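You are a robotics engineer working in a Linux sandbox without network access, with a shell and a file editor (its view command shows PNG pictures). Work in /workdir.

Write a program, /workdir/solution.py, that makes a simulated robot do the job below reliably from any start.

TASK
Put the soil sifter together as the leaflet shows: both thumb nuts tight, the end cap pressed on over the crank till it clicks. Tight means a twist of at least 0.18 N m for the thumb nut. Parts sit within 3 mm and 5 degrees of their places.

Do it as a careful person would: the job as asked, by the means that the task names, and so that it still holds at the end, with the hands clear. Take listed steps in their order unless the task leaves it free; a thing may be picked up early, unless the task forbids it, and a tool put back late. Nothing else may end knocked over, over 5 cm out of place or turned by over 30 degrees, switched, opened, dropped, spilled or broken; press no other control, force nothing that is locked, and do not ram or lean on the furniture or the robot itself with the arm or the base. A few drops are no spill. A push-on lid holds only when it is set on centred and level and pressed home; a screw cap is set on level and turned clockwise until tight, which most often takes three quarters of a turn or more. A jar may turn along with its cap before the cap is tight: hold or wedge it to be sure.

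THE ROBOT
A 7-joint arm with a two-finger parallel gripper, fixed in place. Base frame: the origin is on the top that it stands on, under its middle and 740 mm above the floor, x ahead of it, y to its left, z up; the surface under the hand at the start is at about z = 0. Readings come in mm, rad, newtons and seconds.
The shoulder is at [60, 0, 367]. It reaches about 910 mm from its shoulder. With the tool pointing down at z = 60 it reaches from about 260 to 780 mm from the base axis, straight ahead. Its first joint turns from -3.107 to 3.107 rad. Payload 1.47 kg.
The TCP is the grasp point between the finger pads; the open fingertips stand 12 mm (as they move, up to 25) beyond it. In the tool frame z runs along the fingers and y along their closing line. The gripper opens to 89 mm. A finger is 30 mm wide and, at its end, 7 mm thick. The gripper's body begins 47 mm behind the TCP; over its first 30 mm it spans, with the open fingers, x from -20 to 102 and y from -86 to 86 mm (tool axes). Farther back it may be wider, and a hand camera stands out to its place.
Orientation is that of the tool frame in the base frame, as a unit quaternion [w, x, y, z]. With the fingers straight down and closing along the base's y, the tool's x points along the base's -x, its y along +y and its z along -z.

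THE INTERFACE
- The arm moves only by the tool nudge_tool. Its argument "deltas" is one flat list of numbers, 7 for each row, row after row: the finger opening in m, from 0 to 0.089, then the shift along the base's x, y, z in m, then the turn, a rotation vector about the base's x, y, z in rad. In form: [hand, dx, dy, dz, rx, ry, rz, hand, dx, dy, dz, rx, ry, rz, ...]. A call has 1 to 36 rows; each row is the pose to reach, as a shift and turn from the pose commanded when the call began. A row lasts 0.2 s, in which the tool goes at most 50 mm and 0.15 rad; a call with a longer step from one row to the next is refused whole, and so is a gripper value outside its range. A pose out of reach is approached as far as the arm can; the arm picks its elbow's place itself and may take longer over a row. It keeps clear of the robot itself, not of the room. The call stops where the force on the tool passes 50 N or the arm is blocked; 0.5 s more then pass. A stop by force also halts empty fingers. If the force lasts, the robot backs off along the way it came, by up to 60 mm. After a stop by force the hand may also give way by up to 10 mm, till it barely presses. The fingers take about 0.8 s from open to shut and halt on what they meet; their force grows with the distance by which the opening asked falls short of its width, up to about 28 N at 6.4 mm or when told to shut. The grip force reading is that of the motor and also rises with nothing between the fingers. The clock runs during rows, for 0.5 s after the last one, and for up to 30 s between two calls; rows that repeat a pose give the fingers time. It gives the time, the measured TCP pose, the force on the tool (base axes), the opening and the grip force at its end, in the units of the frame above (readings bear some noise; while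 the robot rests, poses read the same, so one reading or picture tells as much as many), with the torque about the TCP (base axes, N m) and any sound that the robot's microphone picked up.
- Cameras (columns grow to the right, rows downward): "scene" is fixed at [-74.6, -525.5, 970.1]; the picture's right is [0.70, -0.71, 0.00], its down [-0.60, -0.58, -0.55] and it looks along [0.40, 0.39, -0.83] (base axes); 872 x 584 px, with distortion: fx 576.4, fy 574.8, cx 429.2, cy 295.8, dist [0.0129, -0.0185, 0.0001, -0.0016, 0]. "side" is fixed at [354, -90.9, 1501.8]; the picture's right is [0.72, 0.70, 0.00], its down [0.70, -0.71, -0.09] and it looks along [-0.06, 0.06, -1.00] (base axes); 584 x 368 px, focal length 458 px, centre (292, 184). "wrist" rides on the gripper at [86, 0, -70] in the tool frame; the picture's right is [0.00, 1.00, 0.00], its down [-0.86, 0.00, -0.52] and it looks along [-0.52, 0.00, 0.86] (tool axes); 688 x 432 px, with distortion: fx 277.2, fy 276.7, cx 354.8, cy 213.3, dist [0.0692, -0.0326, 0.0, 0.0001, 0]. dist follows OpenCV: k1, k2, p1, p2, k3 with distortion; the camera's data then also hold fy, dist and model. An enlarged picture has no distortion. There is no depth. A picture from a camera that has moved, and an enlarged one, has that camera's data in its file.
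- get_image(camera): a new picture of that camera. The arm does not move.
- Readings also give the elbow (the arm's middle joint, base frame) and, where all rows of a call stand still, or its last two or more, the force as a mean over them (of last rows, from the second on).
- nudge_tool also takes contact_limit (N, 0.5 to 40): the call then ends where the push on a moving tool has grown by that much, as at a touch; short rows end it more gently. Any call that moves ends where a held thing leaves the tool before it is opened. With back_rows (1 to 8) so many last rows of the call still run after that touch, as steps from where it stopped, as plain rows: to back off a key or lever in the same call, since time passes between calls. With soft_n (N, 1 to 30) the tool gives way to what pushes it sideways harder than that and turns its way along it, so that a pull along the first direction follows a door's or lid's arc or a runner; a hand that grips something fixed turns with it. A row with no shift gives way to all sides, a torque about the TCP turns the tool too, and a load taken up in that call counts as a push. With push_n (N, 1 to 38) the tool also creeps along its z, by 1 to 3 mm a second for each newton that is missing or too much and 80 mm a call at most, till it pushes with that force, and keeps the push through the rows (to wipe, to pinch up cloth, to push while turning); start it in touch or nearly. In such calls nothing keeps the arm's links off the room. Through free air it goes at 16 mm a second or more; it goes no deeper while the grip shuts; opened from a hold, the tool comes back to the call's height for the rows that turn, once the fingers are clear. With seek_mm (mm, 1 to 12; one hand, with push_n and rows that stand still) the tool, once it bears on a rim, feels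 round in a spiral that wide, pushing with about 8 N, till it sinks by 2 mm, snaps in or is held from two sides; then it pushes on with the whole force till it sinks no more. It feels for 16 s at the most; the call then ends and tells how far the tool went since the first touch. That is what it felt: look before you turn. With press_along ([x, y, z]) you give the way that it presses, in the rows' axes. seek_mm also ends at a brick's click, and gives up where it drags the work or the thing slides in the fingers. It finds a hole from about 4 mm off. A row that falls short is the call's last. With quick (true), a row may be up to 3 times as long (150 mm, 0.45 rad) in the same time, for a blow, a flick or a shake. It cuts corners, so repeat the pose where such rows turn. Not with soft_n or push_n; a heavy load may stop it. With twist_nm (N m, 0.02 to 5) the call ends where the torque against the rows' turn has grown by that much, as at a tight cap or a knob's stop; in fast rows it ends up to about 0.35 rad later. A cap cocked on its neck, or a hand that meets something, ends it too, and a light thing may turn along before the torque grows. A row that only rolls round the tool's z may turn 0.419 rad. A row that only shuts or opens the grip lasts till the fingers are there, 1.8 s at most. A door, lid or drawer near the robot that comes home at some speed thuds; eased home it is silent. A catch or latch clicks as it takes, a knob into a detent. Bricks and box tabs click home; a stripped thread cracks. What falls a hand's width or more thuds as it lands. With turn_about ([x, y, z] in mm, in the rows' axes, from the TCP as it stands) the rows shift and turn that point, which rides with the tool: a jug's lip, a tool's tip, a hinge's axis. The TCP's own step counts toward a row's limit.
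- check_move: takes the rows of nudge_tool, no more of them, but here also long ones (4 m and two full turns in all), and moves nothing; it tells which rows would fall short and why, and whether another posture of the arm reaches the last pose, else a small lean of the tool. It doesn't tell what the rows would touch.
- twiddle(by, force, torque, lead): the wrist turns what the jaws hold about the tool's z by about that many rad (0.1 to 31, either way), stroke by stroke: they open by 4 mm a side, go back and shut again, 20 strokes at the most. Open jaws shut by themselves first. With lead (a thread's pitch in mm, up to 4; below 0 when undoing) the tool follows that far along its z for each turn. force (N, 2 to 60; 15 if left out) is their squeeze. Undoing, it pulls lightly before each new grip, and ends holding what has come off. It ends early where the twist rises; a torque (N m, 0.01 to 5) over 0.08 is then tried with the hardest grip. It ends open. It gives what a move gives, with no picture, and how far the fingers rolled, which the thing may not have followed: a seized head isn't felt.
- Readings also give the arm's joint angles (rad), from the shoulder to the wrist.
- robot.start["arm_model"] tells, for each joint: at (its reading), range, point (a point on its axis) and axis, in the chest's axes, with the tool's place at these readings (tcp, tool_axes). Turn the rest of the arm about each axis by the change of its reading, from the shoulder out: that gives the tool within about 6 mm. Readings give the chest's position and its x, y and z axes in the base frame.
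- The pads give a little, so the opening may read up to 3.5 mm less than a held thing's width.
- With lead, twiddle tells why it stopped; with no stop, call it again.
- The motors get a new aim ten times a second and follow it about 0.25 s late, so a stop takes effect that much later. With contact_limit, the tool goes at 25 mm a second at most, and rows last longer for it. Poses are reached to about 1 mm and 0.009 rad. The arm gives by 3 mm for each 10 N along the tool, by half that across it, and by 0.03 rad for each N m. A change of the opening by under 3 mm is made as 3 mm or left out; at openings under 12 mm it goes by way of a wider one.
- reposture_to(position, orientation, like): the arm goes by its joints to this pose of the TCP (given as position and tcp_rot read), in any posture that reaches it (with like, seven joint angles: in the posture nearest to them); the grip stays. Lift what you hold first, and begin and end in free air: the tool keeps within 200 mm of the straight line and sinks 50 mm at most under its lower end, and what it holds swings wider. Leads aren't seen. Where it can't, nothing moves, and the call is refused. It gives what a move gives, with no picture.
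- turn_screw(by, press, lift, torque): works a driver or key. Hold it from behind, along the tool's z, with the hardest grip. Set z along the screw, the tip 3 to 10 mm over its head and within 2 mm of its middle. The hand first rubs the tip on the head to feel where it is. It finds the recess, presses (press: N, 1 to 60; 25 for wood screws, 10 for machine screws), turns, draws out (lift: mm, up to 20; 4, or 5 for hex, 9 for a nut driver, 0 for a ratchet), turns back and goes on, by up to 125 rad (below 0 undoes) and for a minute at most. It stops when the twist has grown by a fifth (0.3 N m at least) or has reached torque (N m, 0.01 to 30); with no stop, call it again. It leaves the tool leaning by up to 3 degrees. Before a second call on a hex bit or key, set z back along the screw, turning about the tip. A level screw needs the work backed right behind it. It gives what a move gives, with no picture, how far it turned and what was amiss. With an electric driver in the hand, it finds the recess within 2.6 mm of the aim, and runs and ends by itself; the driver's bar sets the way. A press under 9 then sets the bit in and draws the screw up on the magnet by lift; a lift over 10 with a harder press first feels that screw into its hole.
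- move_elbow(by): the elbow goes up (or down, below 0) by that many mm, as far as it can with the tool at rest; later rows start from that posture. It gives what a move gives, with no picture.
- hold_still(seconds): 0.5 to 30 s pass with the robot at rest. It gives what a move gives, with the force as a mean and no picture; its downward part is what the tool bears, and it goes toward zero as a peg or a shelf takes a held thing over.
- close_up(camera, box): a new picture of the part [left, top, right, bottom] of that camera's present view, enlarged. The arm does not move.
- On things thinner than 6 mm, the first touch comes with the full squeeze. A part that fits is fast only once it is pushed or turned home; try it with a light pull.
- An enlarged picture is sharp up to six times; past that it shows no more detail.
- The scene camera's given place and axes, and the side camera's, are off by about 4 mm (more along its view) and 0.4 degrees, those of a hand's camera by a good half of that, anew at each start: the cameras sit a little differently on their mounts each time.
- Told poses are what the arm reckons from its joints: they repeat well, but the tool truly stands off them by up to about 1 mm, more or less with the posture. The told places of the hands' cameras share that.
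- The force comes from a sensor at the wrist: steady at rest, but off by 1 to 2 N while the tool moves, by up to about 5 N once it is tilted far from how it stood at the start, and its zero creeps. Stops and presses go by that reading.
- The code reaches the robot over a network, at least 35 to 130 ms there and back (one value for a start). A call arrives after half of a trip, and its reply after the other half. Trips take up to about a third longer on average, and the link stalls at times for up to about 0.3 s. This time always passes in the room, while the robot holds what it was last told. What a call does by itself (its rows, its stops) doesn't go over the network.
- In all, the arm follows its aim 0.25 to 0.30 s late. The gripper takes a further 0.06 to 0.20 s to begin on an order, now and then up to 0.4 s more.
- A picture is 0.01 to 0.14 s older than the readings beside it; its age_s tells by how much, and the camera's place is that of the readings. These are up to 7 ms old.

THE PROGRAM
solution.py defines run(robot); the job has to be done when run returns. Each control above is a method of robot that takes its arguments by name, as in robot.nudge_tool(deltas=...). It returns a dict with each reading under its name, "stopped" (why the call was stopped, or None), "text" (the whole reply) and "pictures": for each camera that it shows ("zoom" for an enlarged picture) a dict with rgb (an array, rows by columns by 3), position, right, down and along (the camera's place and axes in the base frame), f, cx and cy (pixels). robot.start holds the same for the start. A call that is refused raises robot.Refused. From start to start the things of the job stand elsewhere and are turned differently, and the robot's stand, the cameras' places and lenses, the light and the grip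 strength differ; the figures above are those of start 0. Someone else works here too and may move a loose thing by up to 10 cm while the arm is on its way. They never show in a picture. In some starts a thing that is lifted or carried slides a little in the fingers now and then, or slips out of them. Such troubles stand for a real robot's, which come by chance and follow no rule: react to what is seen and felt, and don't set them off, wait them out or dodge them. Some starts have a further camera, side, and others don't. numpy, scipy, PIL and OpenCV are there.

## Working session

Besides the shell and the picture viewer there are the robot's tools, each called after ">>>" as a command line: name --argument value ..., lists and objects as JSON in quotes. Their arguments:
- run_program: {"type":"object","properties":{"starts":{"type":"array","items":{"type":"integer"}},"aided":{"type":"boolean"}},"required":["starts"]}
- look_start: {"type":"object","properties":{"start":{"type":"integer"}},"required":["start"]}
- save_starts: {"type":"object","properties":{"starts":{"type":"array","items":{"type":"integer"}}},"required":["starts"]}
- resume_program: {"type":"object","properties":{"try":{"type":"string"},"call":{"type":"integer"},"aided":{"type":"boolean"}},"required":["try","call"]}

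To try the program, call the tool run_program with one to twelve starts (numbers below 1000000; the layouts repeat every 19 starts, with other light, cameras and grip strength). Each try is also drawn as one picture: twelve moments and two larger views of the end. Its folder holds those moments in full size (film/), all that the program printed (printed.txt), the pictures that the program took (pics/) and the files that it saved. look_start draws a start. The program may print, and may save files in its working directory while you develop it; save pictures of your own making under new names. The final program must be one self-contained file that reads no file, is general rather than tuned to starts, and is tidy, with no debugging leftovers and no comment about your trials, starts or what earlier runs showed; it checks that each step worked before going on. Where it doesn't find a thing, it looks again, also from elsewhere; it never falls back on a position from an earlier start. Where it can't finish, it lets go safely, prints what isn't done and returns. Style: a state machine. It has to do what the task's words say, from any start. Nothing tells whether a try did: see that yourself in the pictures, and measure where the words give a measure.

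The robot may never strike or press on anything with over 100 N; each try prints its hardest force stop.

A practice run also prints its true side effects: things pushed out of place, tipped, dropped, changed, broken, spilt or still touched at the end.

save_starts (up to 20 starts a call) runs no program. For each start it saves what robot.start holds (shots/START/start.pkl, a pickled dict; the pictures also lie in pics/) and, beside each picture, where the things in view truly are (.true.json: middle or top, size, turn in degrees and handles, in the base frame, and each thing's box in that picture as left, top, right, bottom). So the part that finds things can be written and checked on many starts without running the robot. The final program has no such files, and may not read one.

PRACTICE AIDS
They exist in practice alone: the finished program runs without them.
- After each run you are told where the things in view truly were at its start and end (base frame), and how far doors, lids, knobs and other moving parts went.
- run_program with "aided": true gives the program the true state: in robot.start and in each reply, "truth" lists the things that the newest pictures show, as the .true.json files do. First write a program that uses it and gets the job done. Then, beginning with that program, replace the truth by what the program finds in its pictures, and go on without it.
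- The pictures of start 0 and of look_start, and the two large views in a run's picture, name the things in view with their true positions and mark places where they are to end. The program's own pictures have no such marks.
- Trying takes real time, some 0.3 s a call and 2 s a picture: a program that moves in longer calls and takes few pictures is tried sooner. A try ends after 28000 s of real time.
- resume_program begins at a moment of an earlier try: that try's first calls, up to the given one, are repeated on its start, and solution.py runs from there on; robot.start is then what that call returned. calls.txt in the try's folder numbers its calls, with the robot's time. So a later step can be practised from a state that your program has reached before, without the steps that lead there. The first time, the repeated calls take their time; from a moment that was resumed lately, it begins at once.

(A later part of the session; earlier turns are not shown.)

```bash
cd /workdir && cat src/e_parts.py src/i_grip.py
```

```text
# ---------------------------------------------------------------- the sifter's parts

STUD = 94.2
BOARD_TOP = 9.0
BLADE = np.array([(15.6, 0.0), (33.4, 3.1), (49.8, 11.9), (62.3, 26.1)])
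AROUND = np.arange(24) * PI / 12


class Site:
    """Where the pads may take a part: its width, the heights of the faces, and the headings of the tool's x."""

    def __init__(self, width, heights, headings=AROUND, x=0.0):
        self.width, self.heights, self.headings, self.x = width, heights, np.asarray(headings), x


class Kind:
    """A part as the leaflet shows it, with its origin at the bottom of its axis.

    mark is the piece that shows its colour, folds its symmetry (0 if round), rests the directions that
    may point up when it lies about, and wobble the lean from which it rights itself when let go. The
    first site is the one to hold it by when it is put in.
    """

    def __init__(self, name, colour, shape, solids, folds, mark=None, rests=(Z,), sites=(), wobble=0.0):
        self.name, self.colour, self.shape, self.solids, self.folds = name, colour, shape, solids, folds
        self.mark, self.rests, self.sites, self.wobble = mark or shape, [unit(up) for up in rests], sites, wobble
        points = np.concatenate([shape.edges[:, 0] + share * (shape.edges[:, 1] - shape.edges[:, 0])
                                 for share in np.linspace(0, 1, 12)])
        self.corners = points[ConvexHull(points).vertices]
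        self.middle = (points.min(0) + points.max(0)) / 2
        self.radius = float(np.linalg.norm(self.corners - self.middle, axis=1).max())
        cells = np.unique(np.round(points / max(5.0, self.radius / 6)), axis=0, return_index=True)[1]
        self.balls = np.c_[points[cells], np.zeros(len(cells))]


def stand_kind():
    post = (block((STUD - 8.2, STUD + 8.6), (-11.5, 11.5), (7.4, 117))
            + lathe([(3.9, 117), (3.9, 135), (2.9, 136), (0, 136)], 20, STUD))
    shape = (block((-110, 110), (-80, 80), (0, 7.4)) + repeated(post, 2)
             + lathe([(79, 7.4), (79, 66.3), (75.5, 66.3), (75.5, 7.4), (70, 7.4)], 64))
    solids = [box((-110, 110), (-80, 80), (0, 8)), tube(75, 79, (0, 68))]
    for x in (-STUD, STUD):
        solids += [box((x - 8.5, x + 8.5), (-12, 12), (0, 118)), tube(0, 4, (118, 136), x)]
    return Kind("stand", "green", shape, solids, 2, block((-110, 110), (-80, 80), (0, 30)))


def drum_kind():
    shape = (lathe([(67.2, 13), (67.2, 0), (72, 0), (72, 10), (79, 10), (79, 13), (75.1, 13), (75.1, 52), (72.5, 52),
                    (72.5, 13), (67.2, 13), (67.2, 12)], 64)
             + repeated(block((-3.75, 3.75), (11, 68), (7, 12.4)), 3)
             + lathe([(0, 7.3), (12.1, 7.3), (12.1, 13), (6, 13), (6, 45.5), (4.5, 47), (0, 47)]))
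    solids = [tube(72, 75.5, (0, 52)), tube(0, 79, (7, 13)), tube(0, 6, (13, 47))]
    return Kind("drum", "steel", shape, solids, 3, lathe([(76.5, 52), (71.5, 52)], 64), sites=[Site(12, (17, 44))])


def mesh_kind():
    shape = (lathe([(64.9, 0), (71, 0), (71, 4.5), (64.9, 4.5), (64.9, 0)], 64)
             + lathe([(12.1, 2), (12.1, 20), (6.3, 20), (6.3, 5)]))
    solids = [tube(0, 71, (0, 4)), tube(0, 12, (0, 20))]
    return Kind("mesh", "blue", shape, solids, 0, sites=[Site(24, (7, 20))])


def paddle_kind():
    blade = sum((slab(a, b, 3, 0, 17.7) for a, b in zip(BLADE, BLADE[1:])), Shape())
    shape = (repeated(blade, 2) + block((-4.55, 4.55), (-4.55, 4.55), (59, 76))
             + lathe([(6.55, 21), (6.55, 14.4), (8, 12.9), (12.5, 12.9), (12.5, 37), (6.55, 37), (6.55, 57.8), (5.3, 59), (0, 59)])
             + lathe([(3.1, 76), (3.1, 85.5), (2.6, 86), (0, 86)], 20))
    solids = [tube(0, 12.5, (13, 37)), tube(0, 6.5, (37, 59)), box((-4.5, 4.5), (-4.5, 4.5), (59, 86))]
    for (a, b), side in itertools.product(zip(np.vstack([(10, 0), BLADE]), BLADE), (0, PI)):
        solids.append(Box((norm(b - a), 3, 17.7), spin(side) @ pose(about_z(heading(b - a)), (*(a + b) / 2, 8.85))))
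    sites = [Site(9, (60.5, 76), AROUND[::6]), Site(13, (39, 58), AROUND + 0.13), Site(25, (20, 37), AROUND + 0.13)]
    mark = repeated(blade, 2) + lathe([(0, 13), (12.5, 13), (12.5, 37), (0, 37)])
    return Kind("paddle", "red", shape, solids, 2, mark, (Z, direction(1.967)), sites)


def bridge_kind():
    bend = circle(6, 16)
    corners = [bend[np.arange(4 * i, 4 * i + 5) % 16] + np.multiply(signs, (104, 8))
               for i, signs in enumerate([(1, 1), (-1, 1), (-1, -1), (1, -1)])]
    shape = prism(np.vstack(corners), 0, 10)
    for x, radius in ((0, 6.95), (STUD, 4.4), (-STUD, 4.4)):
        shape = shape + mouth(circle(radius) + (x, 0), 10, 1)
    return Kind("bridge", "green", shape, [box((-110, 110), (-14, 14), (0, 10))], 2,
                sites=[Site(28, (-2, 10), (0, PI))])


def crank_kind():
    hole = oblong((-4.8, 4.8), (-4.8, 4.8))
    knob = lathe([(0, 14.6), (6.8, 14.6), (10.5, 19.5), (10.5, 43.6), (7, 47.9), (0, 47.9)], 32, 57.2)
    shape = (block((-10.7, 10.7), (-10.7, 10.7), (0, 17)) + mouth(hole, 17, 1) + mouth(hole, 0, -1)
             + block((10.7, 65.8), (-6.6, 6.6), (8.1, 14.5)) + knob)
    solids = [box((-11, 11), (-11, 11), (0, 17)), box((11, 66), (-6.3, 6.3), (7.7, 15.4)), tube(0, 10.5, (15, 48), 57.2)]
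    sites = [Site(22, (2.5, 17), (PI, 0)), Site(21, (20, 44), x=57.2)]
    return Kind("crank", "brown", shape, solids, 1, knob, ((-0.14, 0, 1), Y, -Y, (0.55, 0, -1)), sites, 0.16)


def nut_kind():
    angles = np.radians([30 * rib + offset for rib in range(12) for offset in (-10, -5, 5, 10)])
    rays = np.c_[np.cos(angles), np.sin(angles)]
    ribs = rays * np.tile([13.6, 14.6, 14.6, 13.6], 12)[:, None]
    shape = loft([at_height(outline, z) for outline, z in [
        (4.3 * rays, 3), (4.3 * rays, 0.6), (4.8 * rays, 0), (8 * rays, 0), (8 * rays, 4), (ribs, 4), (ribs, 16),
        (4.15 * rays, 16), (4.15 * rays, 13)]])
    solids = [tube(0, 14.5, (4, 16)), tube(0, 8, (0, 4))]
    rests = (Z, (0.5, 0, 1), (1, 0, 0.9), X, (0.5, 0, -1), -Z)
    return Kind("thumb nut", "black", shape, solids, 12, None, rests, [Site(29, (3, 16))], 0.36)


def cap_kind():
    shape = lathe([(3.9, 8), (3.9, 0.9), (5, 0), (10, 0), (10, 13), (7, 16), (0, 16)])
    rests = (Z, (0.6, 0, 1), X, (0.6, 0, -1), -Z)
    return Kind("end cap", "yellow", shape, [tube(0, 10, (0, 16))], 0, None, rests, [Site(20, (3, 13))], 0.36)


def board_kind(fitted):
    """A parts board; one of the two is fitted with a peg, a block and two bars for the bridge."""
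    solids = [box((-160, 160), (-150, 150), (0, BOARD_TOP))]
    if fitted:
        solids += [tube(0, 6, (0, 38), 86, 66), box((70, 100), (-106, -84), (0, 18))]
        solids += [box((-146, -96), (y - 6, y + 6), (0, 21)) for y in (-60, 60)]
    return Kind("board", "wood", block((-160, 160), (-150, 150), (0, BOARD_TOP)), solids, 4)


def leaflet_kind():
    """The leaflet on its easel, with the origin at the middle of its foot and x pointing behind it."""
    lean = pose(about_y(0.52))
    face = block((0, 2), (-210, 210), (2, 304)).moved(lean)
    solids = [box((-2, 120), (-214, 214), (-20, 310)).moved(lean), box((0, 200), (-214, 214), (0, 10))]
    return Kind("leaflet", "white", face, solids, 1)


BOARDS, LEAFLET = (board_kind(False), board_kind(True)), leaflet_kind()
STAND, DRUM, MESH, PADDLE = stand_kind(), drum_kind(), mesh_kind(), paddle_kind()
BRIDGE, NUT, CRANK, CAP = bridge_kind(), nut_kind(), crank_kind(), cap_kind()


# ---------------------------------------------------------------- planning the holds

BACK = 60.0
LIFT = 70.0
LET_GO = 14.0
STEEPEST = 1.1


class Grasp:
    """A hold on a part: the tool's pose in the part's frame, the part's width there, and the opening to come with."""

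    def __init__(self, tool, width, opening, direct):
        self.tool, self.width, self.opening, self.direct = tool, width, opening, direct

    def load(self, kind):
        return carry(inverse(self.tool), kind.balls)


def padded_hand(opening):
    return np.vstack([finger_balls(opening), palm_balls(opening) + (0, 0, 0, 4)])


def cheapest_first(entries, surcharge):
    """Yields items by their cost plus a surcharge, which is only worked out where it may matter."""
    found = []
    for cost, item in sorted(entries, key=lambda entry: entry[0]):
        while found and found[0][0] < cost + 0.6:
            yield found.pop(0)[1]
        cost += surcharge(item)
        if cost < math.inf:
            found = sorted(found + [(cost, item)], key=lambda entry: entry[0])
    yield from (item for _, item in found)


class Holds:
    """Plans how to take a part, where to set it down for a new hold, and how to hold it at its seat."""

    def __init__(self, bench, part):
        self.bench, self.part, self.kind = bench, part, part.kind
        self.ground, self.things = bench.ground(), bench.things(part) + PEDESTAL + COLUMN
        self.planner = Planner([TABLE] + bench.things(part))
        self.efforts = {}

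    def seating(self, grasp):
        """The easiest of the part's like turns at its seat for a hold: its cost, and the turn."""
        part, options = self.part, [(math.inf, np.eye(4))]
        folds = self.kind.folds or 24
        for turned in (spin(2 * PI * i / folds) for i in range(folds)):
            tool = self.bench.stand @ part.seat @ turned @ grasp.tool
            key = tuple(np.round(tool[:3, :2].ravel(), 2)) + tuple(np.round(tool[:3, 3]))
            if key not in self.efforts:
                sweep = [tool @ spin(angle) for angle in ((0, 0.3, 0.6, 0.9) if self.kind is NUT else (0,))]
                room = clearance(carry(np.array(sweep), padded_hand(grasp.width + LET_GO)), self.things).min()
                above = shift(z=part.hover + 35 - part.seat[2, 3]) @ tool
                self.efforts[key] = self.planner.effort(above, sweep) + max(0.0, 6 - room) / 4 if room > 0.5 else math.inf
            options.append((self.efforts[key], turned))
        return min(options, key=lambda option: option[0])

    def access(self, tools, width):
        """For holds on the part as it lies: what the nearness of other things costs, and the openings to come with."""
        tools = self.part.place @ tools
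        own = [solid.moved(self.part.place) for solid in self.kind.solids]
        cost, opening = np.full(len(tools), np.inf), np.zeros(len(tools))
        floor = clearance(carry(tools, padded_hand(width)), self.ground, 5.0)
        live = np.nonzero(floor > 0.9)[0]
        if len(live):
            live = live[clearance(carry(tools[live], padded_hand(width + 3)), own + self.things, 5.0) > 0.7]
        for toll, spare in ((0, 26), (0.4, 16), (1.2, 9)) if len(live) else ():
            way = tools[live, None] @ np.array([shift(z=-back) for back in (0, 15, 35, BACK)])
            balls = carry(way, padded_hand(width + spare))
            room = np.minimum(clearance(balls, self.things + own, 8.0), clearance(balls, self.ground, 8.0) + 3).min(1)
            price = np.where((room > 1.4) & (clearance(balls[:, 0], self.ground, 5.0) > 0.9), toll + (8 - room) / 5, np.inf)
            better = price < cost[live]
            cost[live[better]], opening[live[better]] = price[better], width + spare
        return cost + np.maximum(0, 2 - floor) / 2, opening

    def way_up(self, tool):
        """How far the part has to be drawn sideways before it can be lifted past what overhangs it; None if it can't be."""
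        balls = carry(self.part.place, self.kind.balls)
        overhangs = PEDESTAL + COLUMN + self.bench.walls()
        lifts = np.array([shift(z=z) for z in np.linspace(6, LIFT, 8)])
        slides = [np.zeros(3)] + [length * direction(angle) for length in (12, 24, 36, 50) for angle in AROUND[::2]]
        for slide in slides:
            if clearance(carry(shift(*slide) @ lifts, balls), overhangs, 10.0).min() > 5:
                if not slide.any() or clearance(carry(shift(*slide) @ tool, padded_hand(30)), self.things) > 3:
                    return slide
        return None

    def reach(self, grasp):
        """How awkward a hold is for the arm; those that went wrong before count as worse."""
        tool = self.part.place @ grasp.tool
        again = sum(gap(tool, other)[0] < 15 and gap(tool, other)[1] < 0.5 for other in self.part.failed)
        return self.planner.effort(tool @ shift(z=-BACK), [tool, shift(z=LIFT) @ tool]) + 3 * again

    def direct(self):
        """Yields the holds along the part's axis in which it can go straight to its seat."""
        site, entries = self.kind.sites[0], []
        for side in site.headings if tilt(self.part.place) < 0.8 else ():
            rises = np.array([0, 2, 3.6])
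            tools = np.array([pose(about_z(side) @ DOWN, (0, 0, site.heights[0] + rise + fingertip(site.width))) for rise in rises])
            cost, opening = self.access(tools, site.width)
            best = (cost + rises / 2).argmin()
            if cost[best] < math.inf:
                blind = 2.5 * (self.kind is CRANK and side == 0)
                entries.append((cost[best] + blind, Grasp(tools[best], site.width, opening[best], True)))
        return cheapest_first(entries, lambda grasp: self.reach(grasp) + self.seating(grasp)[0])

    def landing(self, tools, width):
        """For holds of one attitude: the cost of setting the part down, and which of its directions then points up."""
        kind, tool_up = self.kind, -tools[0, :3, 2]
        hand = carry(tools, np.vstack([padded_hand(width), padded_hand(width + LET_GO)]))
        goals = [(kind.rests[0], 0, kind.wobble), (tool_up, 14, 0)]
        if norm(tool_up[:2]) > 0.1:
            goals.append((unit(tool_up * (1, 1, 0)), 6, kind.wobble / 2))
        costs, ups = [], []
        for goal, toll, wobble in goals:
            apart = angle_between(goal, tool_up)
            for left in {0, min(apart, wobble / 2), min(apart, wobble)}:
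                up = turn(left * unit(np.cross(goal, tool_up))) @ goal
                drop = np.maximum(0, (kind.corners @ up).min() - (hand[..., :3] @ up - hand[..., 3]).min(-1))
                costs.append(toll + 3 * left + 1.5 * (apart - left) ** 2 + drop / 3 + 20 * (drop > 8) + 20 * (apart - left > STEEPEST))
                ups.append(up)
        return np.min(costs, 0), np.array(ups)[np.argmin(costs, 0)]

    def pads(self, site, rot):
        """For an attitude of the hand: tool poses whose pads cover a site, and how many mm of it they cover."""
        place, middle = self.part.place, np.array([site.x, 0, np.mean(site.heights)])
        rise = place[2, :3] @ rot
        sunk = (finger_balls(site.width + 9)[:, :3] - fingertip(site.width) * Z) @ rise
        height = apply(place, middle)[2] - apply(place, self.kind.corners)[:, 2].min() + sunk.min() - 1.8
        spots = np.array([(x, 0, min(14, (height + x * rise[0]) / -rise[2]) - less) for x in range(-12, 13, 3) for less in (0, 2, 4.5, 9)])
        on_pad = (np.arange(*site.heights) + 0.5 - middle[2])[:, None] * rot[2] - spots[:, None]
        cover = ((np.abs(on_pad[..., 0]) < 14) & (on_pad[..., 2] < -1) & (on_pad[..., 2] > -33)).sum(1)
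        return np.array([pose(rot, middle + rot @ (spot - fingertip(site.width) * Z)) for spot in spots[cover >= 5]]), cover[cover >= 5]

    def slanted(self):
        """Yields holds from any side in which the part can be set down in a better way or place."""
        entries = []
        for site in self.kind.sites:
            for side, slant in itertools.product(site.headings, np.arange(-18, 18) * PI / 18):
                rot = about_z(side) @ about_y(slant) @ DOWN
                rise = self.part.place[2, :3] @ rot
                lean = math.acos(np.clip(-rise[2], -1, 1))
                tools, cover = self.pads(site, rot) if lean < STEEPEST and abs(rise[1]) < 0.42 else ((), ())
                if len(tools) and len(postures(self.part.place @ tools[0])):
                    cost = self.landing(tools, site.width)[0] + np.maximum(0, 14 - cover) / 3 + 1.5 * lean ** 2 + 3 * abs(rise[1])
                    entries.append((cost.min(), (tools, cost, site.width)))
        chosen = []
        for least, (tools, cost, width) in sorted(entries, key=lambda entry: entry[0]):
            if len(chosen) > 60 and least > sorted(price for price, _ in chosen)[30]:
                break
            price, opening = self.access(tools, width)
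            best = (cost + price).argmin()
            if price[best] < math.inf:
                chosen.append((cost[best] + price[best], Grasp(tools[best], width, opening[best], False)))
        return cheapest_first(chosen, self.reach)

    def grasps(self):
        """Yields holds, with the slide that must come before the lift."""
        for plans in (self.direct, self.slanted):
            for grasp in itertools.islice(plans(), 3):
                slide = self.way_up(self.part.place @ grasp.tool)
                if slide is not None:
                    yield grasp, slide

    def touchdown(self, grasp, spot, side):
        """The tool pose at which the part or the fingers meet a board at a spot, with the tool's y at a heading."""
        place = pose(swing(self.landing(grasp.tool[None], grasp.width)[1][0], Z)) @ shift(*-self.kind.middle)
        place = spin(side - heading((place @ grasp.tool)[:3, 1])) @ place
        low = min(apply(place, self.kind.corners)[:, 2].min(), apply(place @ grasp.tool, finger_balls(grasp.width)[:, :3])[:, 2].min())
        return shift(spot[0], spot[1], BOARD_TOP - low) @ place @ grasp.tool

    def touchdowns(self, grasp, tool):
        """Yields unlike ways to put the part on a free spot, the handiest from a tool pose first, as functions of the hold."""
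        edge = min(self.kind.radius + 25, 80)
        grid = [(x, y, BOARD_TOP) for x in range(-120, 121, 30) for y in range(-120, 121, 30) if abs(x) < 160 - edge and abs(y) < 150 - edge]
        spots = np.concatenate([apply(place, grid) for _, place in self.bench.boards])
        free = clearance(np.c_[spots + 10 * Z, np.full(len(spots), self.kind.radius)][:, None], self.things)
        cost = np.abs(range_from(spots, SHOULDER) - 430) / 120 + range_from(spots, tool[:3, 3]) / 500 + np.maximum(0, 60 - free) / 12
        lying = self.landing(grasp.tool[None], grasp.width)[1][0, 2] < 0.8
        entries = [(cost[i] + abs(wrap(side - heading(tool[:3, 1]))) / 4 + 4 * lying * abs(math.sin(side - heading(spots[i] - SHOULDER))),
                    (spots[i], side)) for i in np.argsort(cost)[:14] if free[i] > 8 for side in AROUND[::2]]
        given = []

        def fresh(spot, side):
            return all(range_from(spot, other) > 100 or abs(wrap(side - other_side)) > 0.7 for other, other_side in given)

        def effort(entry):
            down = self.touchdown(grasp, *entry)
            if not fresh(*entry) or clearance(carry(down, padded_hand(grasp.width + LET_GO)), self.things) < 10:
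                return math.inf
            return self.planner.effort(shift(z=LIFT) @ down, [down, down @ shift(z=-BACK)])

        for spot, side in cheapest_first(entries, effort):
            if fresh(spot, side):
                given.append((spot, side))
                yield functools.partial(self.touchdown, spot=spot, side=side)
```

```bash
cd /workdir && cat src/j_job.py
```

```text
# ---------------------------------------------------------------- the job

PECKS = ((0, 0, 0), (1, 0, 0), (-1, 0, 0), (0, 0, 1), (0, 0, -1), (0, 1, 0), (0, -1, 0), (2, 0, 0), (-2, 0, 0),
         (1, 1, 0), (-1, -1, 0), (1, -1, 0), (-1, 1, 0))
SLIDES = list(itertools.product(range(-12, 13, 4), range(-4, 17, 4), (0, 0.19, -0.19)))
THREAD_PITCH = 1.25
TIGHT = 0.18
MOST_SETBACKS = 9
MOST_MOVES = 5
MOST_PUSHES = 4


class Job:
    """The state machine: each state is a method that does its step, checks it, and gives the next state."""

    def __init__(self, robot):
        self.arm, self.bench = Arm(robot), Bench()
        self.eye = Eye(robot, self.arm)
        self.scout = Scout(self.arm, self.eye, self.bench)
        self.part = self.grasp = self.origin = None
        self.surveys = self.setbacks = self.pushes = 0
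        self.stand_known, self.trouble = True, ""

    # ---- helpers

    def planner(self):
        load = None if self.grasp is None else self.grasp.load(self.part.kind)
        return self.bench.planner(round(self.arm.opening), None if load is None else self.part, load)

    def held(self):
        """The pose of the part in the fingers."""
        return self.arm.tool @ inverse(self.grasp.tool)

    def freely(self, what):
        if self.arm.stopped:
            raise Setback(f"met something while {what}")

    def regard_load(self, margin=10.0, below=0.0, needed=True):
        """Takes a picture of the held part, and measures in it how the part lies in the fingers."""
        kind = self.part.kind
        view = self.eye.shoot(apply(self.held(), kind.middle) - below * Z, kind.radius + margin)
        tool = view.tool
        expected, hinge = tool @ inverse(self.grasp.tool), tool @ shift(z=fingertip(self.grasp.width) - 8)
        pivot = apply(inverse(expected), hinge[:3, 3])

        def from_guess(place, reaches):
            return fit(kind.shape, place, [view], reaches, (0.5, 1, 1.5, 0.02, 0.05, 0.05), None, 400, pivot, tool[:3, :3])

        def merit(result):
            slid = inverse(hinge) @ result[0] @ inverse(expected) @ hinge
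            return result[1] - min(0.2, 0.03 * abs(slid[0, 3]) + 0.006 * abs(slid[2, 3]) + 0.5 * tilt(slid))

        place, score = from_guess(expected, (3, 1.5, 1))
        if score < 0.75 or gap(place, expected)[0] > 1.5:
            starts = [hinge @ shift(x, 0, z) @ pose(about_y(angle)) @ inverse(hinge) @ expected for x, z, angle in SLIDES]
            rough = [guess for guess, _ in sorted((from_guess(start, (4, 2)) for start in starts), key=merit)[-24:]]
            rough += [place @ spin(angle) for angle in (-PI / 18, PI / 18) if kind is NUT]
            other = max((from_guess(guess, (2, 1)) for guess in rough), key=merit)
            if merit(other) > merit((place, score)) + 0.02:
                place, score = other
        if score > 0.4:
            self.grasp.tool = inverse(place) @ tool
        elif needed:
            raise Setback(f"the {kind.name} is not to be seen in the fingers")
        view.hand += kind.shape.moved(place).bare()
        return view

    def regard_stand(self):
        return self.eye.shoot(apply(self.bench.stand, STAND.middle + 20 * Z), STAND.radius)

    def aim(self, turned, at_mate):
        """The pose at which the held part comes to rest, on the axis of its mate or at its own seat."""
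        part = self.part
        place = shift(0, part.bias, part.rest - part.seat[2, 3]) @ part.seat
        if at_mate and part.mate is not None:
            top = apply(part.mate.sits, (0, 0, part.mate.kind.corners[:, 2].max() - 5))
            twist = wrap(heading(part.mate.sits[:3, 0]) - heading(part.mate.seat[:3, 0]), PI) if part.kind is CRANK else 0
            place = pose(about_z(twist) @ place[:3, :3], (top[0], top[1], part.rest))
        return self.bench.stand @ place @ turned

    def feel_down(self, aim, beyond):
        """Lowers the held part to a pose; where it is caught on a rim, it tries again a little shifted or turned."""
        arm, play = self.arm, self.part.play
        for count, (x, y, twist) in enumerate(PECKS):
            sidestep = play * (x * arm.tool[:3, 0] + y * arm.tool[:3, 1]) * (1, 1, 0)
            depth = self.held()[2, 3] - aim[2, 3]
            goal = shift(*sidestep) @ shift(z=depth) @ aim @ spin(twist * play / self.part.kind.radius) @ self.grasp.tool
            for _ in range(2):
                if gap(goal, arm.tool)[0] > 0.15 or gap(goal, arm.tool)[1] > 0.004:
                    arm.go(goal, pace=3, rest=1)
            arm.nudge((0, 0, -depth - beyond), pace=2.5, contact_limit=3.5)
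            if arm.fell_short and self.held()[2, 3] - aim[2, 3] > 2.2:
                break
            if self.held()[2, 3] - aim[2, 3] > 2.2 and count % 4 == 0:
                self.regard_load()
            if self.held()[2, 3] - aim[2, 3] < 2.2:
                return
            arm.nudge((0, 0, 3), pace=3)
        raise Setback(f"the {self.part.kind.name} does not go in")

    def let_go(self, away):
        self.grasp = None
        self.arm.set_grip(self.arm.opening + LET_GO)
        self.arm.nudge(away * 0.3, pace=6)
        self.arm.nudge(away * 0.7)

    def withdraw(self):
        """Takes the hand out of a tight place, upward or along its fingers. A part that is stuck stays behind."""
        arm = self.arm
        if self.grasp is not None and self.planner().hand_gap(arm.tool) < 25:
            arm.nudge(LIFT * Z, pace=5, contact_limit=9)
            if arm.stopped:
                self.part.somewhere(apply(self.held(), self.part.kind.middle), 15)
                self.grasp = None
        if self.grasp is None:
            if arm.grip == 0:
                arm.set_grip(arm.opening + LET_GO)
            planner = self.planner()

            def room(way):
                return min(planner.hand_gap(shift(*share * way) @ arm.tool) for share in (0.3, 0.6, 1))

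            for way in sorted([-BACK * arm.tool[:3, 2], LIFT * Z], key=room, reverse=True):
                if planner.hand_gap(arm.tool) < 25:
                    arm.nudge(way, pace=5, contact_limit=9)

    # ---- states

    def survey(self):
        self.surveys += 1
        self.arm.set_grip(FULL_OPENING)
        self.scout.survey()
        return self.take_stock

    def take_stock(self):
        """Looks at every part from near, and chooses the side of the stand that the crank's knob is to be on."""
        bench = self.bench
        for part in sorted((part for part in bench.parts if part.near is not None), key=lambda part: -heading(part.near - SHOULDER)):
            self.scout.confirm(part)
        grasp, costs = Grasp(pose(about_z(PI) @ DOWN, (0, 0, 27)), 22, 48, True), []
        for _ in range(2):
            bench.stand = bench.stand @ spin(PI)
            costs.append(Holds(bench, bench.part(CRANK)).seating(grasp)[0])
        if costs[0] < costs[1]:
            bench.stand = bench.stand @ spin(PI)
        return self.choose

    def choose(self):
        if not self.stand_known:
            return self.review
        self.part = next((part for part in self.bench.parts if not part.done), None)
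        if self.part is None:
            self.part = self.bench.part(CAP)
            return self.straighten if self.arm.clicked() else self.press
        return self.find if self.part.place is None else self.pick

    def find(self):
        self.arm.set_grip(FULL_OPENING)
        self.scout.search(self.part)
        return self.pick

    def pick(self):
        arm, part, kind = self.arm, self.part, self.part.kind
        for grasp, slide in Holds(self.bench, part).grasps():
            tool = part.place @ grasp.tool
            arm.set_grip(grasp.opening)
            if arm.travel(self.bench.planner(grasp.opening), tool @ shift(z=-BACK), [tool, shift(z=LIFT) @ tool]):
                break
        else:
            part.somewhere(part.near, 15)
            raise Setback(f"found no way to take the {kind.name}")
        expected, near = part.place, part.near
        part.somewhere(near, 100)
        view = self.eye.shoot(near, kind.radius + 15)
        place, score = fit(kind.shape, expected, [view], (5, 2.5, 1.2), (4, 4, 0.4, 0.01, 0.01, 0.1), self.bench.screens(near, part))
        if score < 0.5:
            raise Setback(f"the {kind.name} is not where it was")
        tool = place @ grasp.tool
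        part.failed.append(tool)
        arm.go(tool @ shift(z=8 - BACK))
        arm.go(tool @ shift(z=-6), contact_limit=4)
        self.freely(f"reaching for the {kind.name}")
        arm.go(tool, pace=1.5, contact_limit=3.5)
        if gap(arm.tool, tool)[0] > 3:
            raise Setback(f"met something beside the {kind.name}")
        arm.set_grip(0)
        if not -4.5 < arm.opening - grasp.width < 2:
            raise Setback(f"the fingers missed the {kind.name}")
        grasp.tool, self.grasp, self.origin = inverse(place) @ arm.tool, grasp, shift(*slide) @ place
        aside = apply(inverse(self.bench.stand), place[:3, 3]) - part.seat[:3, 3]
        if kind is NUT and grasp.direct and norm(aside[:2]) < 5 and abs(aside[2]) < 10:
            return self.tighten
        if slide.any():
            arm.nudge(slide, pace=4, contact_limit=10)
        arm.nudge((0, 0, 30), pace=4, contact_limit=9)
        if arm.stopped:
            self.grasp = None
            raise Setback(f"the {kind.name} is caught on something")
        arm.nudge((0, 0, LIFT - 30), pace=12)
        if arm.opening < grasp.width - 5:
            raise Setback(f"the {kind.name} stayed behind")
        part.failed.pop()
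        return self.insert if grasp.direct else self.set_down

    def set_down(self):
        """Puts the held part on a free spot, as nearly upright as the hold allows, or else back where it lay."""
        arm, part = self.arm, self.part
        self.regard_load(needed=False)
        places = itertools.islice(Holds(self.bench, part).touchdowns(self.grasp, arm.tool), 5)
        for place in itertools.chain(places, [lambda grasp: self.origin @ grasp.tool]):
            tool = place(self.grasp)
            if arm.travel(self.planner(), shift(z=LIFT) @ tool, [tool, tool @ shift(z=-BACK)]):
                break
        else:
            raise Setback(f"found no place for the {part.kind.name}")
        self.regard_load(needed=False)
        tool = place(self.grasp)
        arm.go(shift(z=LIFT - 10) @ tool)
        arm.go(shift(z=25) @ tool, contact_limit=5)
        self.freely(f"lowering the {part.kind.name}")
        arm.go(shift(z=7) @ tool, pace=3, contact_limit=3.5)
        if not arm.stopped:
            arm.go(shift(z=-5) @ tool, pace=1.2, contact_limit=3)
        arm.nudge((0, 0, 0.6))
        part.somewhere(apply(self.held(), part.kind.middle), 15)
        self.let_go(-BACK * arm.tool[:3, 2])
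        part.moves += 1
        if part.moves > MOST_MOVES:
            raise Setback(f"the {part.kind.name} does not come to stand")
        return self.choose

    def insert(self):
        """Carries the part over its seat, aims it by sight and lowers it by touch."""
        arm, bench, scout, part = self.arm, self.bench, self.scout, self.part
        cost, turned = Holds(bench, part).seating(self.grasp)
        if cost == math.inf:
            return self.set_down

        def over(height):
            return shift(z=height - part.rest) @ self.aim(turned, True) @ self.grasp.tool

        visits = [over(part.rest)] + ([over(part.rest) @ spin(0.9)] if part.kind is NUT else [])
        if not arm.travel(self.planner(), over(part.hover + 35), visits):
            raise Setback(f"found no way to carry the {part.kind.name}")
        hand, wide = self.regard_load().hand, self.regard_stand()
        wide.hand = hand
        self.stand_known = scout.track_stand([wide])
        if not self.stand_known:
            raise Setback("the stand is not where it was")
        if part.mate is not None:
            scout.track_sitting(part.mate, [wide])
        arm.go(over(part.hover), contact_limit=6)
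        self.freely(f"lowering the {part.kind.name}")
        close, arm.heard = self.regard_load(45 if part.kind is CAP else 18, 10), ""
        scout.track_stand([wide, close])
        if part.mate is not None:
            scout.track_sitting(part.mate, [close])
        if part.threaded:
            self.feel_down(shift(z=part.threaded - part.rest) @ self.aim(turned, True), 0)
        self.feel_down(self.aim(turned, not part.threaded), 3)
        return self.tighten if part.kind is NUT else self.release

    def regrip(self, tool, sidestep):
        """Opens the fingers, rolls the hand to the turn and height of a pose, and takes the nut again.

        Gives the force and the twist that are read in between, with no load.
        """
        arm, width = self.arm, NUT.sites[0].width
        arm.set_grip(width + 12)
        arm.go(pose(tool[:3, :3], (*(arm.tool[:2, 3] + sidestep[:2]), tool[2, 3])), whirl=0.4, quick=True)
        zeros = arm.force, arm.torque[2]
        arm.set_grip(0)
        if not -4 < arm.opening - width < 2:
            raise Setback("the nut is not on its stud")
        return zeros

    def final_twist(self, zero):
        """Turns the nut on in small steps; true once the twist is well over what counts as tight."""
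        twists = []
        for _ in range(16):
            self.arm.nudge(roll=(0, 0, -0.04 if twists and twists[-1] > 0.1 else -0.07), rest=1)
            twists.append(self.arm.torque[2] - zero)
            if len(twists) > 3 and np.mean(twists[-4:]) > TIGHT + 0.1:
                return True
        return np.mean(twists[-8:]) > TIGHT + 0.03

    def swing_room(self, upright):
        """How far the hand may roll from a pose on the nut, onward and backward."""
        planner, counts = Planner([TABLE] + self.bench.walls(), NUT.sites[0].width + LET_GO), []
        for sign in (1, -1):
            steps = [upright @ spin(sign * count * PI / 6) for count in range(1, 6 - sum(counts))]
            clear = itertools.takewhile(lambda tool: planner.hand_gap(tool) > 1.5 and planner.reaches(self.arm.q, [tool]), steps)
            counts.append(len(list(clear)))
        return np.array(counts) * PI / 6

    def tighten(self):
        """Screws the nut down stroke by stroke; the hand gives way sideways, so that it does not drag the stand."""
        arm, part, nut = self.arm, self.part, self.held()[:3, 3]
        upright = pose(about_z(heading(arm.tool[:3, 0])) @ DOWN, (*nut[:2], 3.5 + fingertip(self.grasp.width)))
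        lead, lowest, self.grasp = THREAD_PITCH / (2 * PI), (self.bench.stand @ part.seat)[2, 3], None
        part.somewhere(nut + NUT.middle, 15)
        ahead, back = self.swing_room(shift(z=nut[2]) @ upright)
        stroke = ahead + back
        if stroke < 1:
            part.failed.append(arm.tool)
            raise Setback("there is no room to turn the nut")
        arm.nudge((0, 0, -0.4), (0, 0, -ahead), turn_about=(nut - arm.tool[:3, 3]).tolist(), twist_nm=0.2)
        sidestep, finals = nut - arm.tool[:3, 3], 0
        for turned in np.arange(ahead, 9 * 2 * PI, stroke):
            begin = shift(z=max(lowest, nut[2] - lead * turned)) @ upright @ spin(-back)
            zero = self.regrip(begin, sidestep)[0]
            pull = arm.force - zero
            arm.nudge((0, 0, -lead * stroke), (0, 0, -stroke), whirl=0.14, twist_nm=0.2)
            sidestep = np.clip(0.12 * (pull + arm.force - zero), -1.5, 1.5)
            if arm.stopped:
                if self.final_twist(self.regrip(begin, sidestep)[1]):
                    part.sits = part.seat
                    self.let_go(LIFT * Z)
                    return self.check
                sidestep, finals = np.zeros(3), finals + 1
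                if finals == 3:
                    break
        raise Setback("the nut does not get tight")

    def release(self):
        part = self.part
        part.sits = inverse(self.bench.stand) @ levelled(self.held())
        part.sits[2, 3] = part.seat[2, 3]
        self.let_go((part.hover + 45 - part.seat[2, 3]) * Z)
        return self.check

    def seated(self, part, views, free):
        if self.scout.track_sitting(part, views, free) < 0.4:
            return False
        lean = 0.12 if part.kind in (CRANK, CAP) else 0
        return norm(part.sits[:3, 3] - part.seat[:3, 3]) < 3 + lean * (part.seat[2, 3] - BEARING) and tilt(part.sits) < 0.09 + lean

    def check(self):
        """Makes sure that the part sits in its place, if need be from other sides."""
        bench, scout, part = self.bench, self.scout, self.part
        self.arm.set_grip(FULL_OPENING if bench.planner(FULL_OPENING).hand_gap(self.arm.tool) > 10 else self.arm.grip)
        if not scout.track_stand([self.regard_stand()]):
            scout.review_stand()
        middle = apply(bench.stand @ part.seat, part.kind.middle)
        if not self.seated(part, [self.eye.shoot(middle, part.kind.radius + 15)], 0.3):
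            if not self.seated(part, scout.look(middle, part.kind.radius + 20, 2, part), 3):
                part.somewhere(middle, 15)
                raise Setback(f"the {part.kind.name} does not sit in its place")
        part.done = True
        return self.choose

    def over_cap(self, sides, opening):
        """Brings the fingertips over the cap, with the tool's x at one of some headings; gives the tool pose that touches its top."""
        arm, top = self.arm, apply(self.bench.stand @ self.part.sits, (0, 0, 16))
        arm.set_grip(opening)
        for side in sorted(sides, key=lambda side: abs(wrap(side - heading(arm.tool[:3, 0])))):
            tool = pose(about_z(side) @ DOWN, top + fingertip(opening) * Z)
            if arm.travel(self.bench.planner(opening), shift(z=35) @ tool, [shift(z=-12) @ tool]):
                return tool
        raise Setback("found no way to the cap")

    def press(self):
        """Pushes the cap down with the shut fingertips, giving way to the sides, until it clicks."""
        arm = self.arm
        tool = self.over_cap(heading(arm.tool[:3, 0]) + AROUND[::6], 0)
        arm.go(shift(z=4) @ tool, contact_limit=4, rest=2)
        zero, way = arm.force, np.zeros(3)
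        while way[2] > -36 and (arm.force - zero)[2] < 45 and not (arm.clicked() or arm.stopped and way.any()):
            step = 0.15 * (arm.force - zero) * (1, 1, 0) - 1.3 * Z
            arm.nudge(step, rest=2)
            way += step
        arm.nudge(-way if not arm.stopped else 8 * Z, pace=4)
        arm.nudge((0, 0, 60))
        if not arm.clicked():
            if self.part.setbacks % 2:
                self.part.somewhere(self.bench.whereabouts(self.part), 15)
            raise Setback("the cap does not click")
        return self.check

    def drum_shift(self):
        """How far the drum should move for the shaft to stand upright in the middle; None if it does."""
        drum = self.bench.part(DRUM)
        self.scout.track_sitting(drum, [self.regard_stand()])
        low, high = drum.sits[:3, 3] * (1, 1, 0), self.part.sits[:3, 3] * (1, 1, 0)
        lean = min((high[1] - low[1] + 1.2) / 2.2, 2.3 - low[1])
        if lean > 0.85:
            return lean * Y
        return 0.45 * high if norm(high) > 2.3 else -low / 2 if norm(low) > 2.5 else None

    def straighten(self):
        """Where the shaft leans, pushes it upright by the cap; it pivots in the bridge, and shifts the drum in its seat."""
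        arm, wanted = self.arm, self.drum_shift()
        if wanted is None or self.pushes == MOST_PUSHES:
            return self.finish
        self.pushes += 1
        way = -self.bench.stand[:3, :3] @ unit(wanted)
        tool = self.over_cap(heading(way) + np.array([PI / 2, -PI / 2]), 34)
        arm.go(shift(z=-10) @ tool, pace=8, contact_limit=4, rest=2)
        self.freely("reaching for the cap")
        zero, begin, slack = arm.force, arm.tool[:3, 3], 0.0
        arm.nudge(5 * way, pace=3)
        for _ in range(24):
            arm.nudge(0.6 * way, rest=2)
            advance, push = (arm.tool[:3, 3] - begin) @ way, (zero - arm.force) @ way
            slack = advance if push < 1.2 else slack
            if push > 5.5 or advance - slack - 0.45 * push > 1.25 * norm(wanted):
                break
        arm.nudge(-0.6 * advance * way, pace=2)
        arm.nudge((0, 0, 70))
        return self.check

    def recover(self):
        """Gets the hand free after a setback, and decides how to go on."""
        arm, part = self.arm, self.part
        self.setbacks += 1
        if part is None:
            return self.survey if self.surveys < 3 else self.give_up
        part.setbacks += 1
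        if self.grasp is not None and (arm.opening < self.grasp.width - 5 or "left the tool" in arm.stopped):
            part.somewhere(apply(self.held(), part.kind.middle) * (1, 1, 0) + 20 * Z, 100)
            self.grasp = None
        if part.setbacks > MOST_SETBACKS or self.setbacks > 3 * MOST_SETBACKS:
            return self.give_up
        self.withdraw()
        if self.grasp is None:
            self.stand_known &= range_from(arm.tool[:3, 3], self.bench.stand[:3, 3]) > 180
            return self.choose
        return self.insert if self.stand_known and self.grasp.direct and part.setbacks % 2 else self.set_down

    def review(self):
        """Looks whether the stand is still where it was."""
        self.arm.set_grip(FULL_OPENING)
        self.scout.review_stand()
        self.stand_known = True
        return self.choose

    def give_up(self):
        """Puts down what is held, and takes the hand away."""
        if self.part is not None:
            self.withdraw()
        if self.grasp is not None:
            try:
                self.set_down()
            except Setback:
                if self.grasp is not None:
                    self.arm.nudge((0, 0, -self.arm.tool[2, 3]), contact_limit=4)
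                    self.let_go(LIFT * Z)
        return self.report

    def report(self):
        left = [part.kind.name for part in self.bench.parts if not part.done] or ["the last look" if self.arm.clicked() else "the cap's click"]
        print(f"Not done: {', '.join(left)} ({self.trouble}).")
        return None

    def finish(self):
        self.arm.nudge((0, 0, 40))
        print("The sifter is put together: both nuts are tight and the cap has clicked on.")
        return None


def run(robot):
    job = Job(robot)
    state = job.survey
    while state is not None:
        try:
            state = state()
        except (Setback, robot.Refused, ValueError, IndexError) as setback:
            job.trouble = str(setback)
            state = job.report if state == job.give_up else job.recover
```

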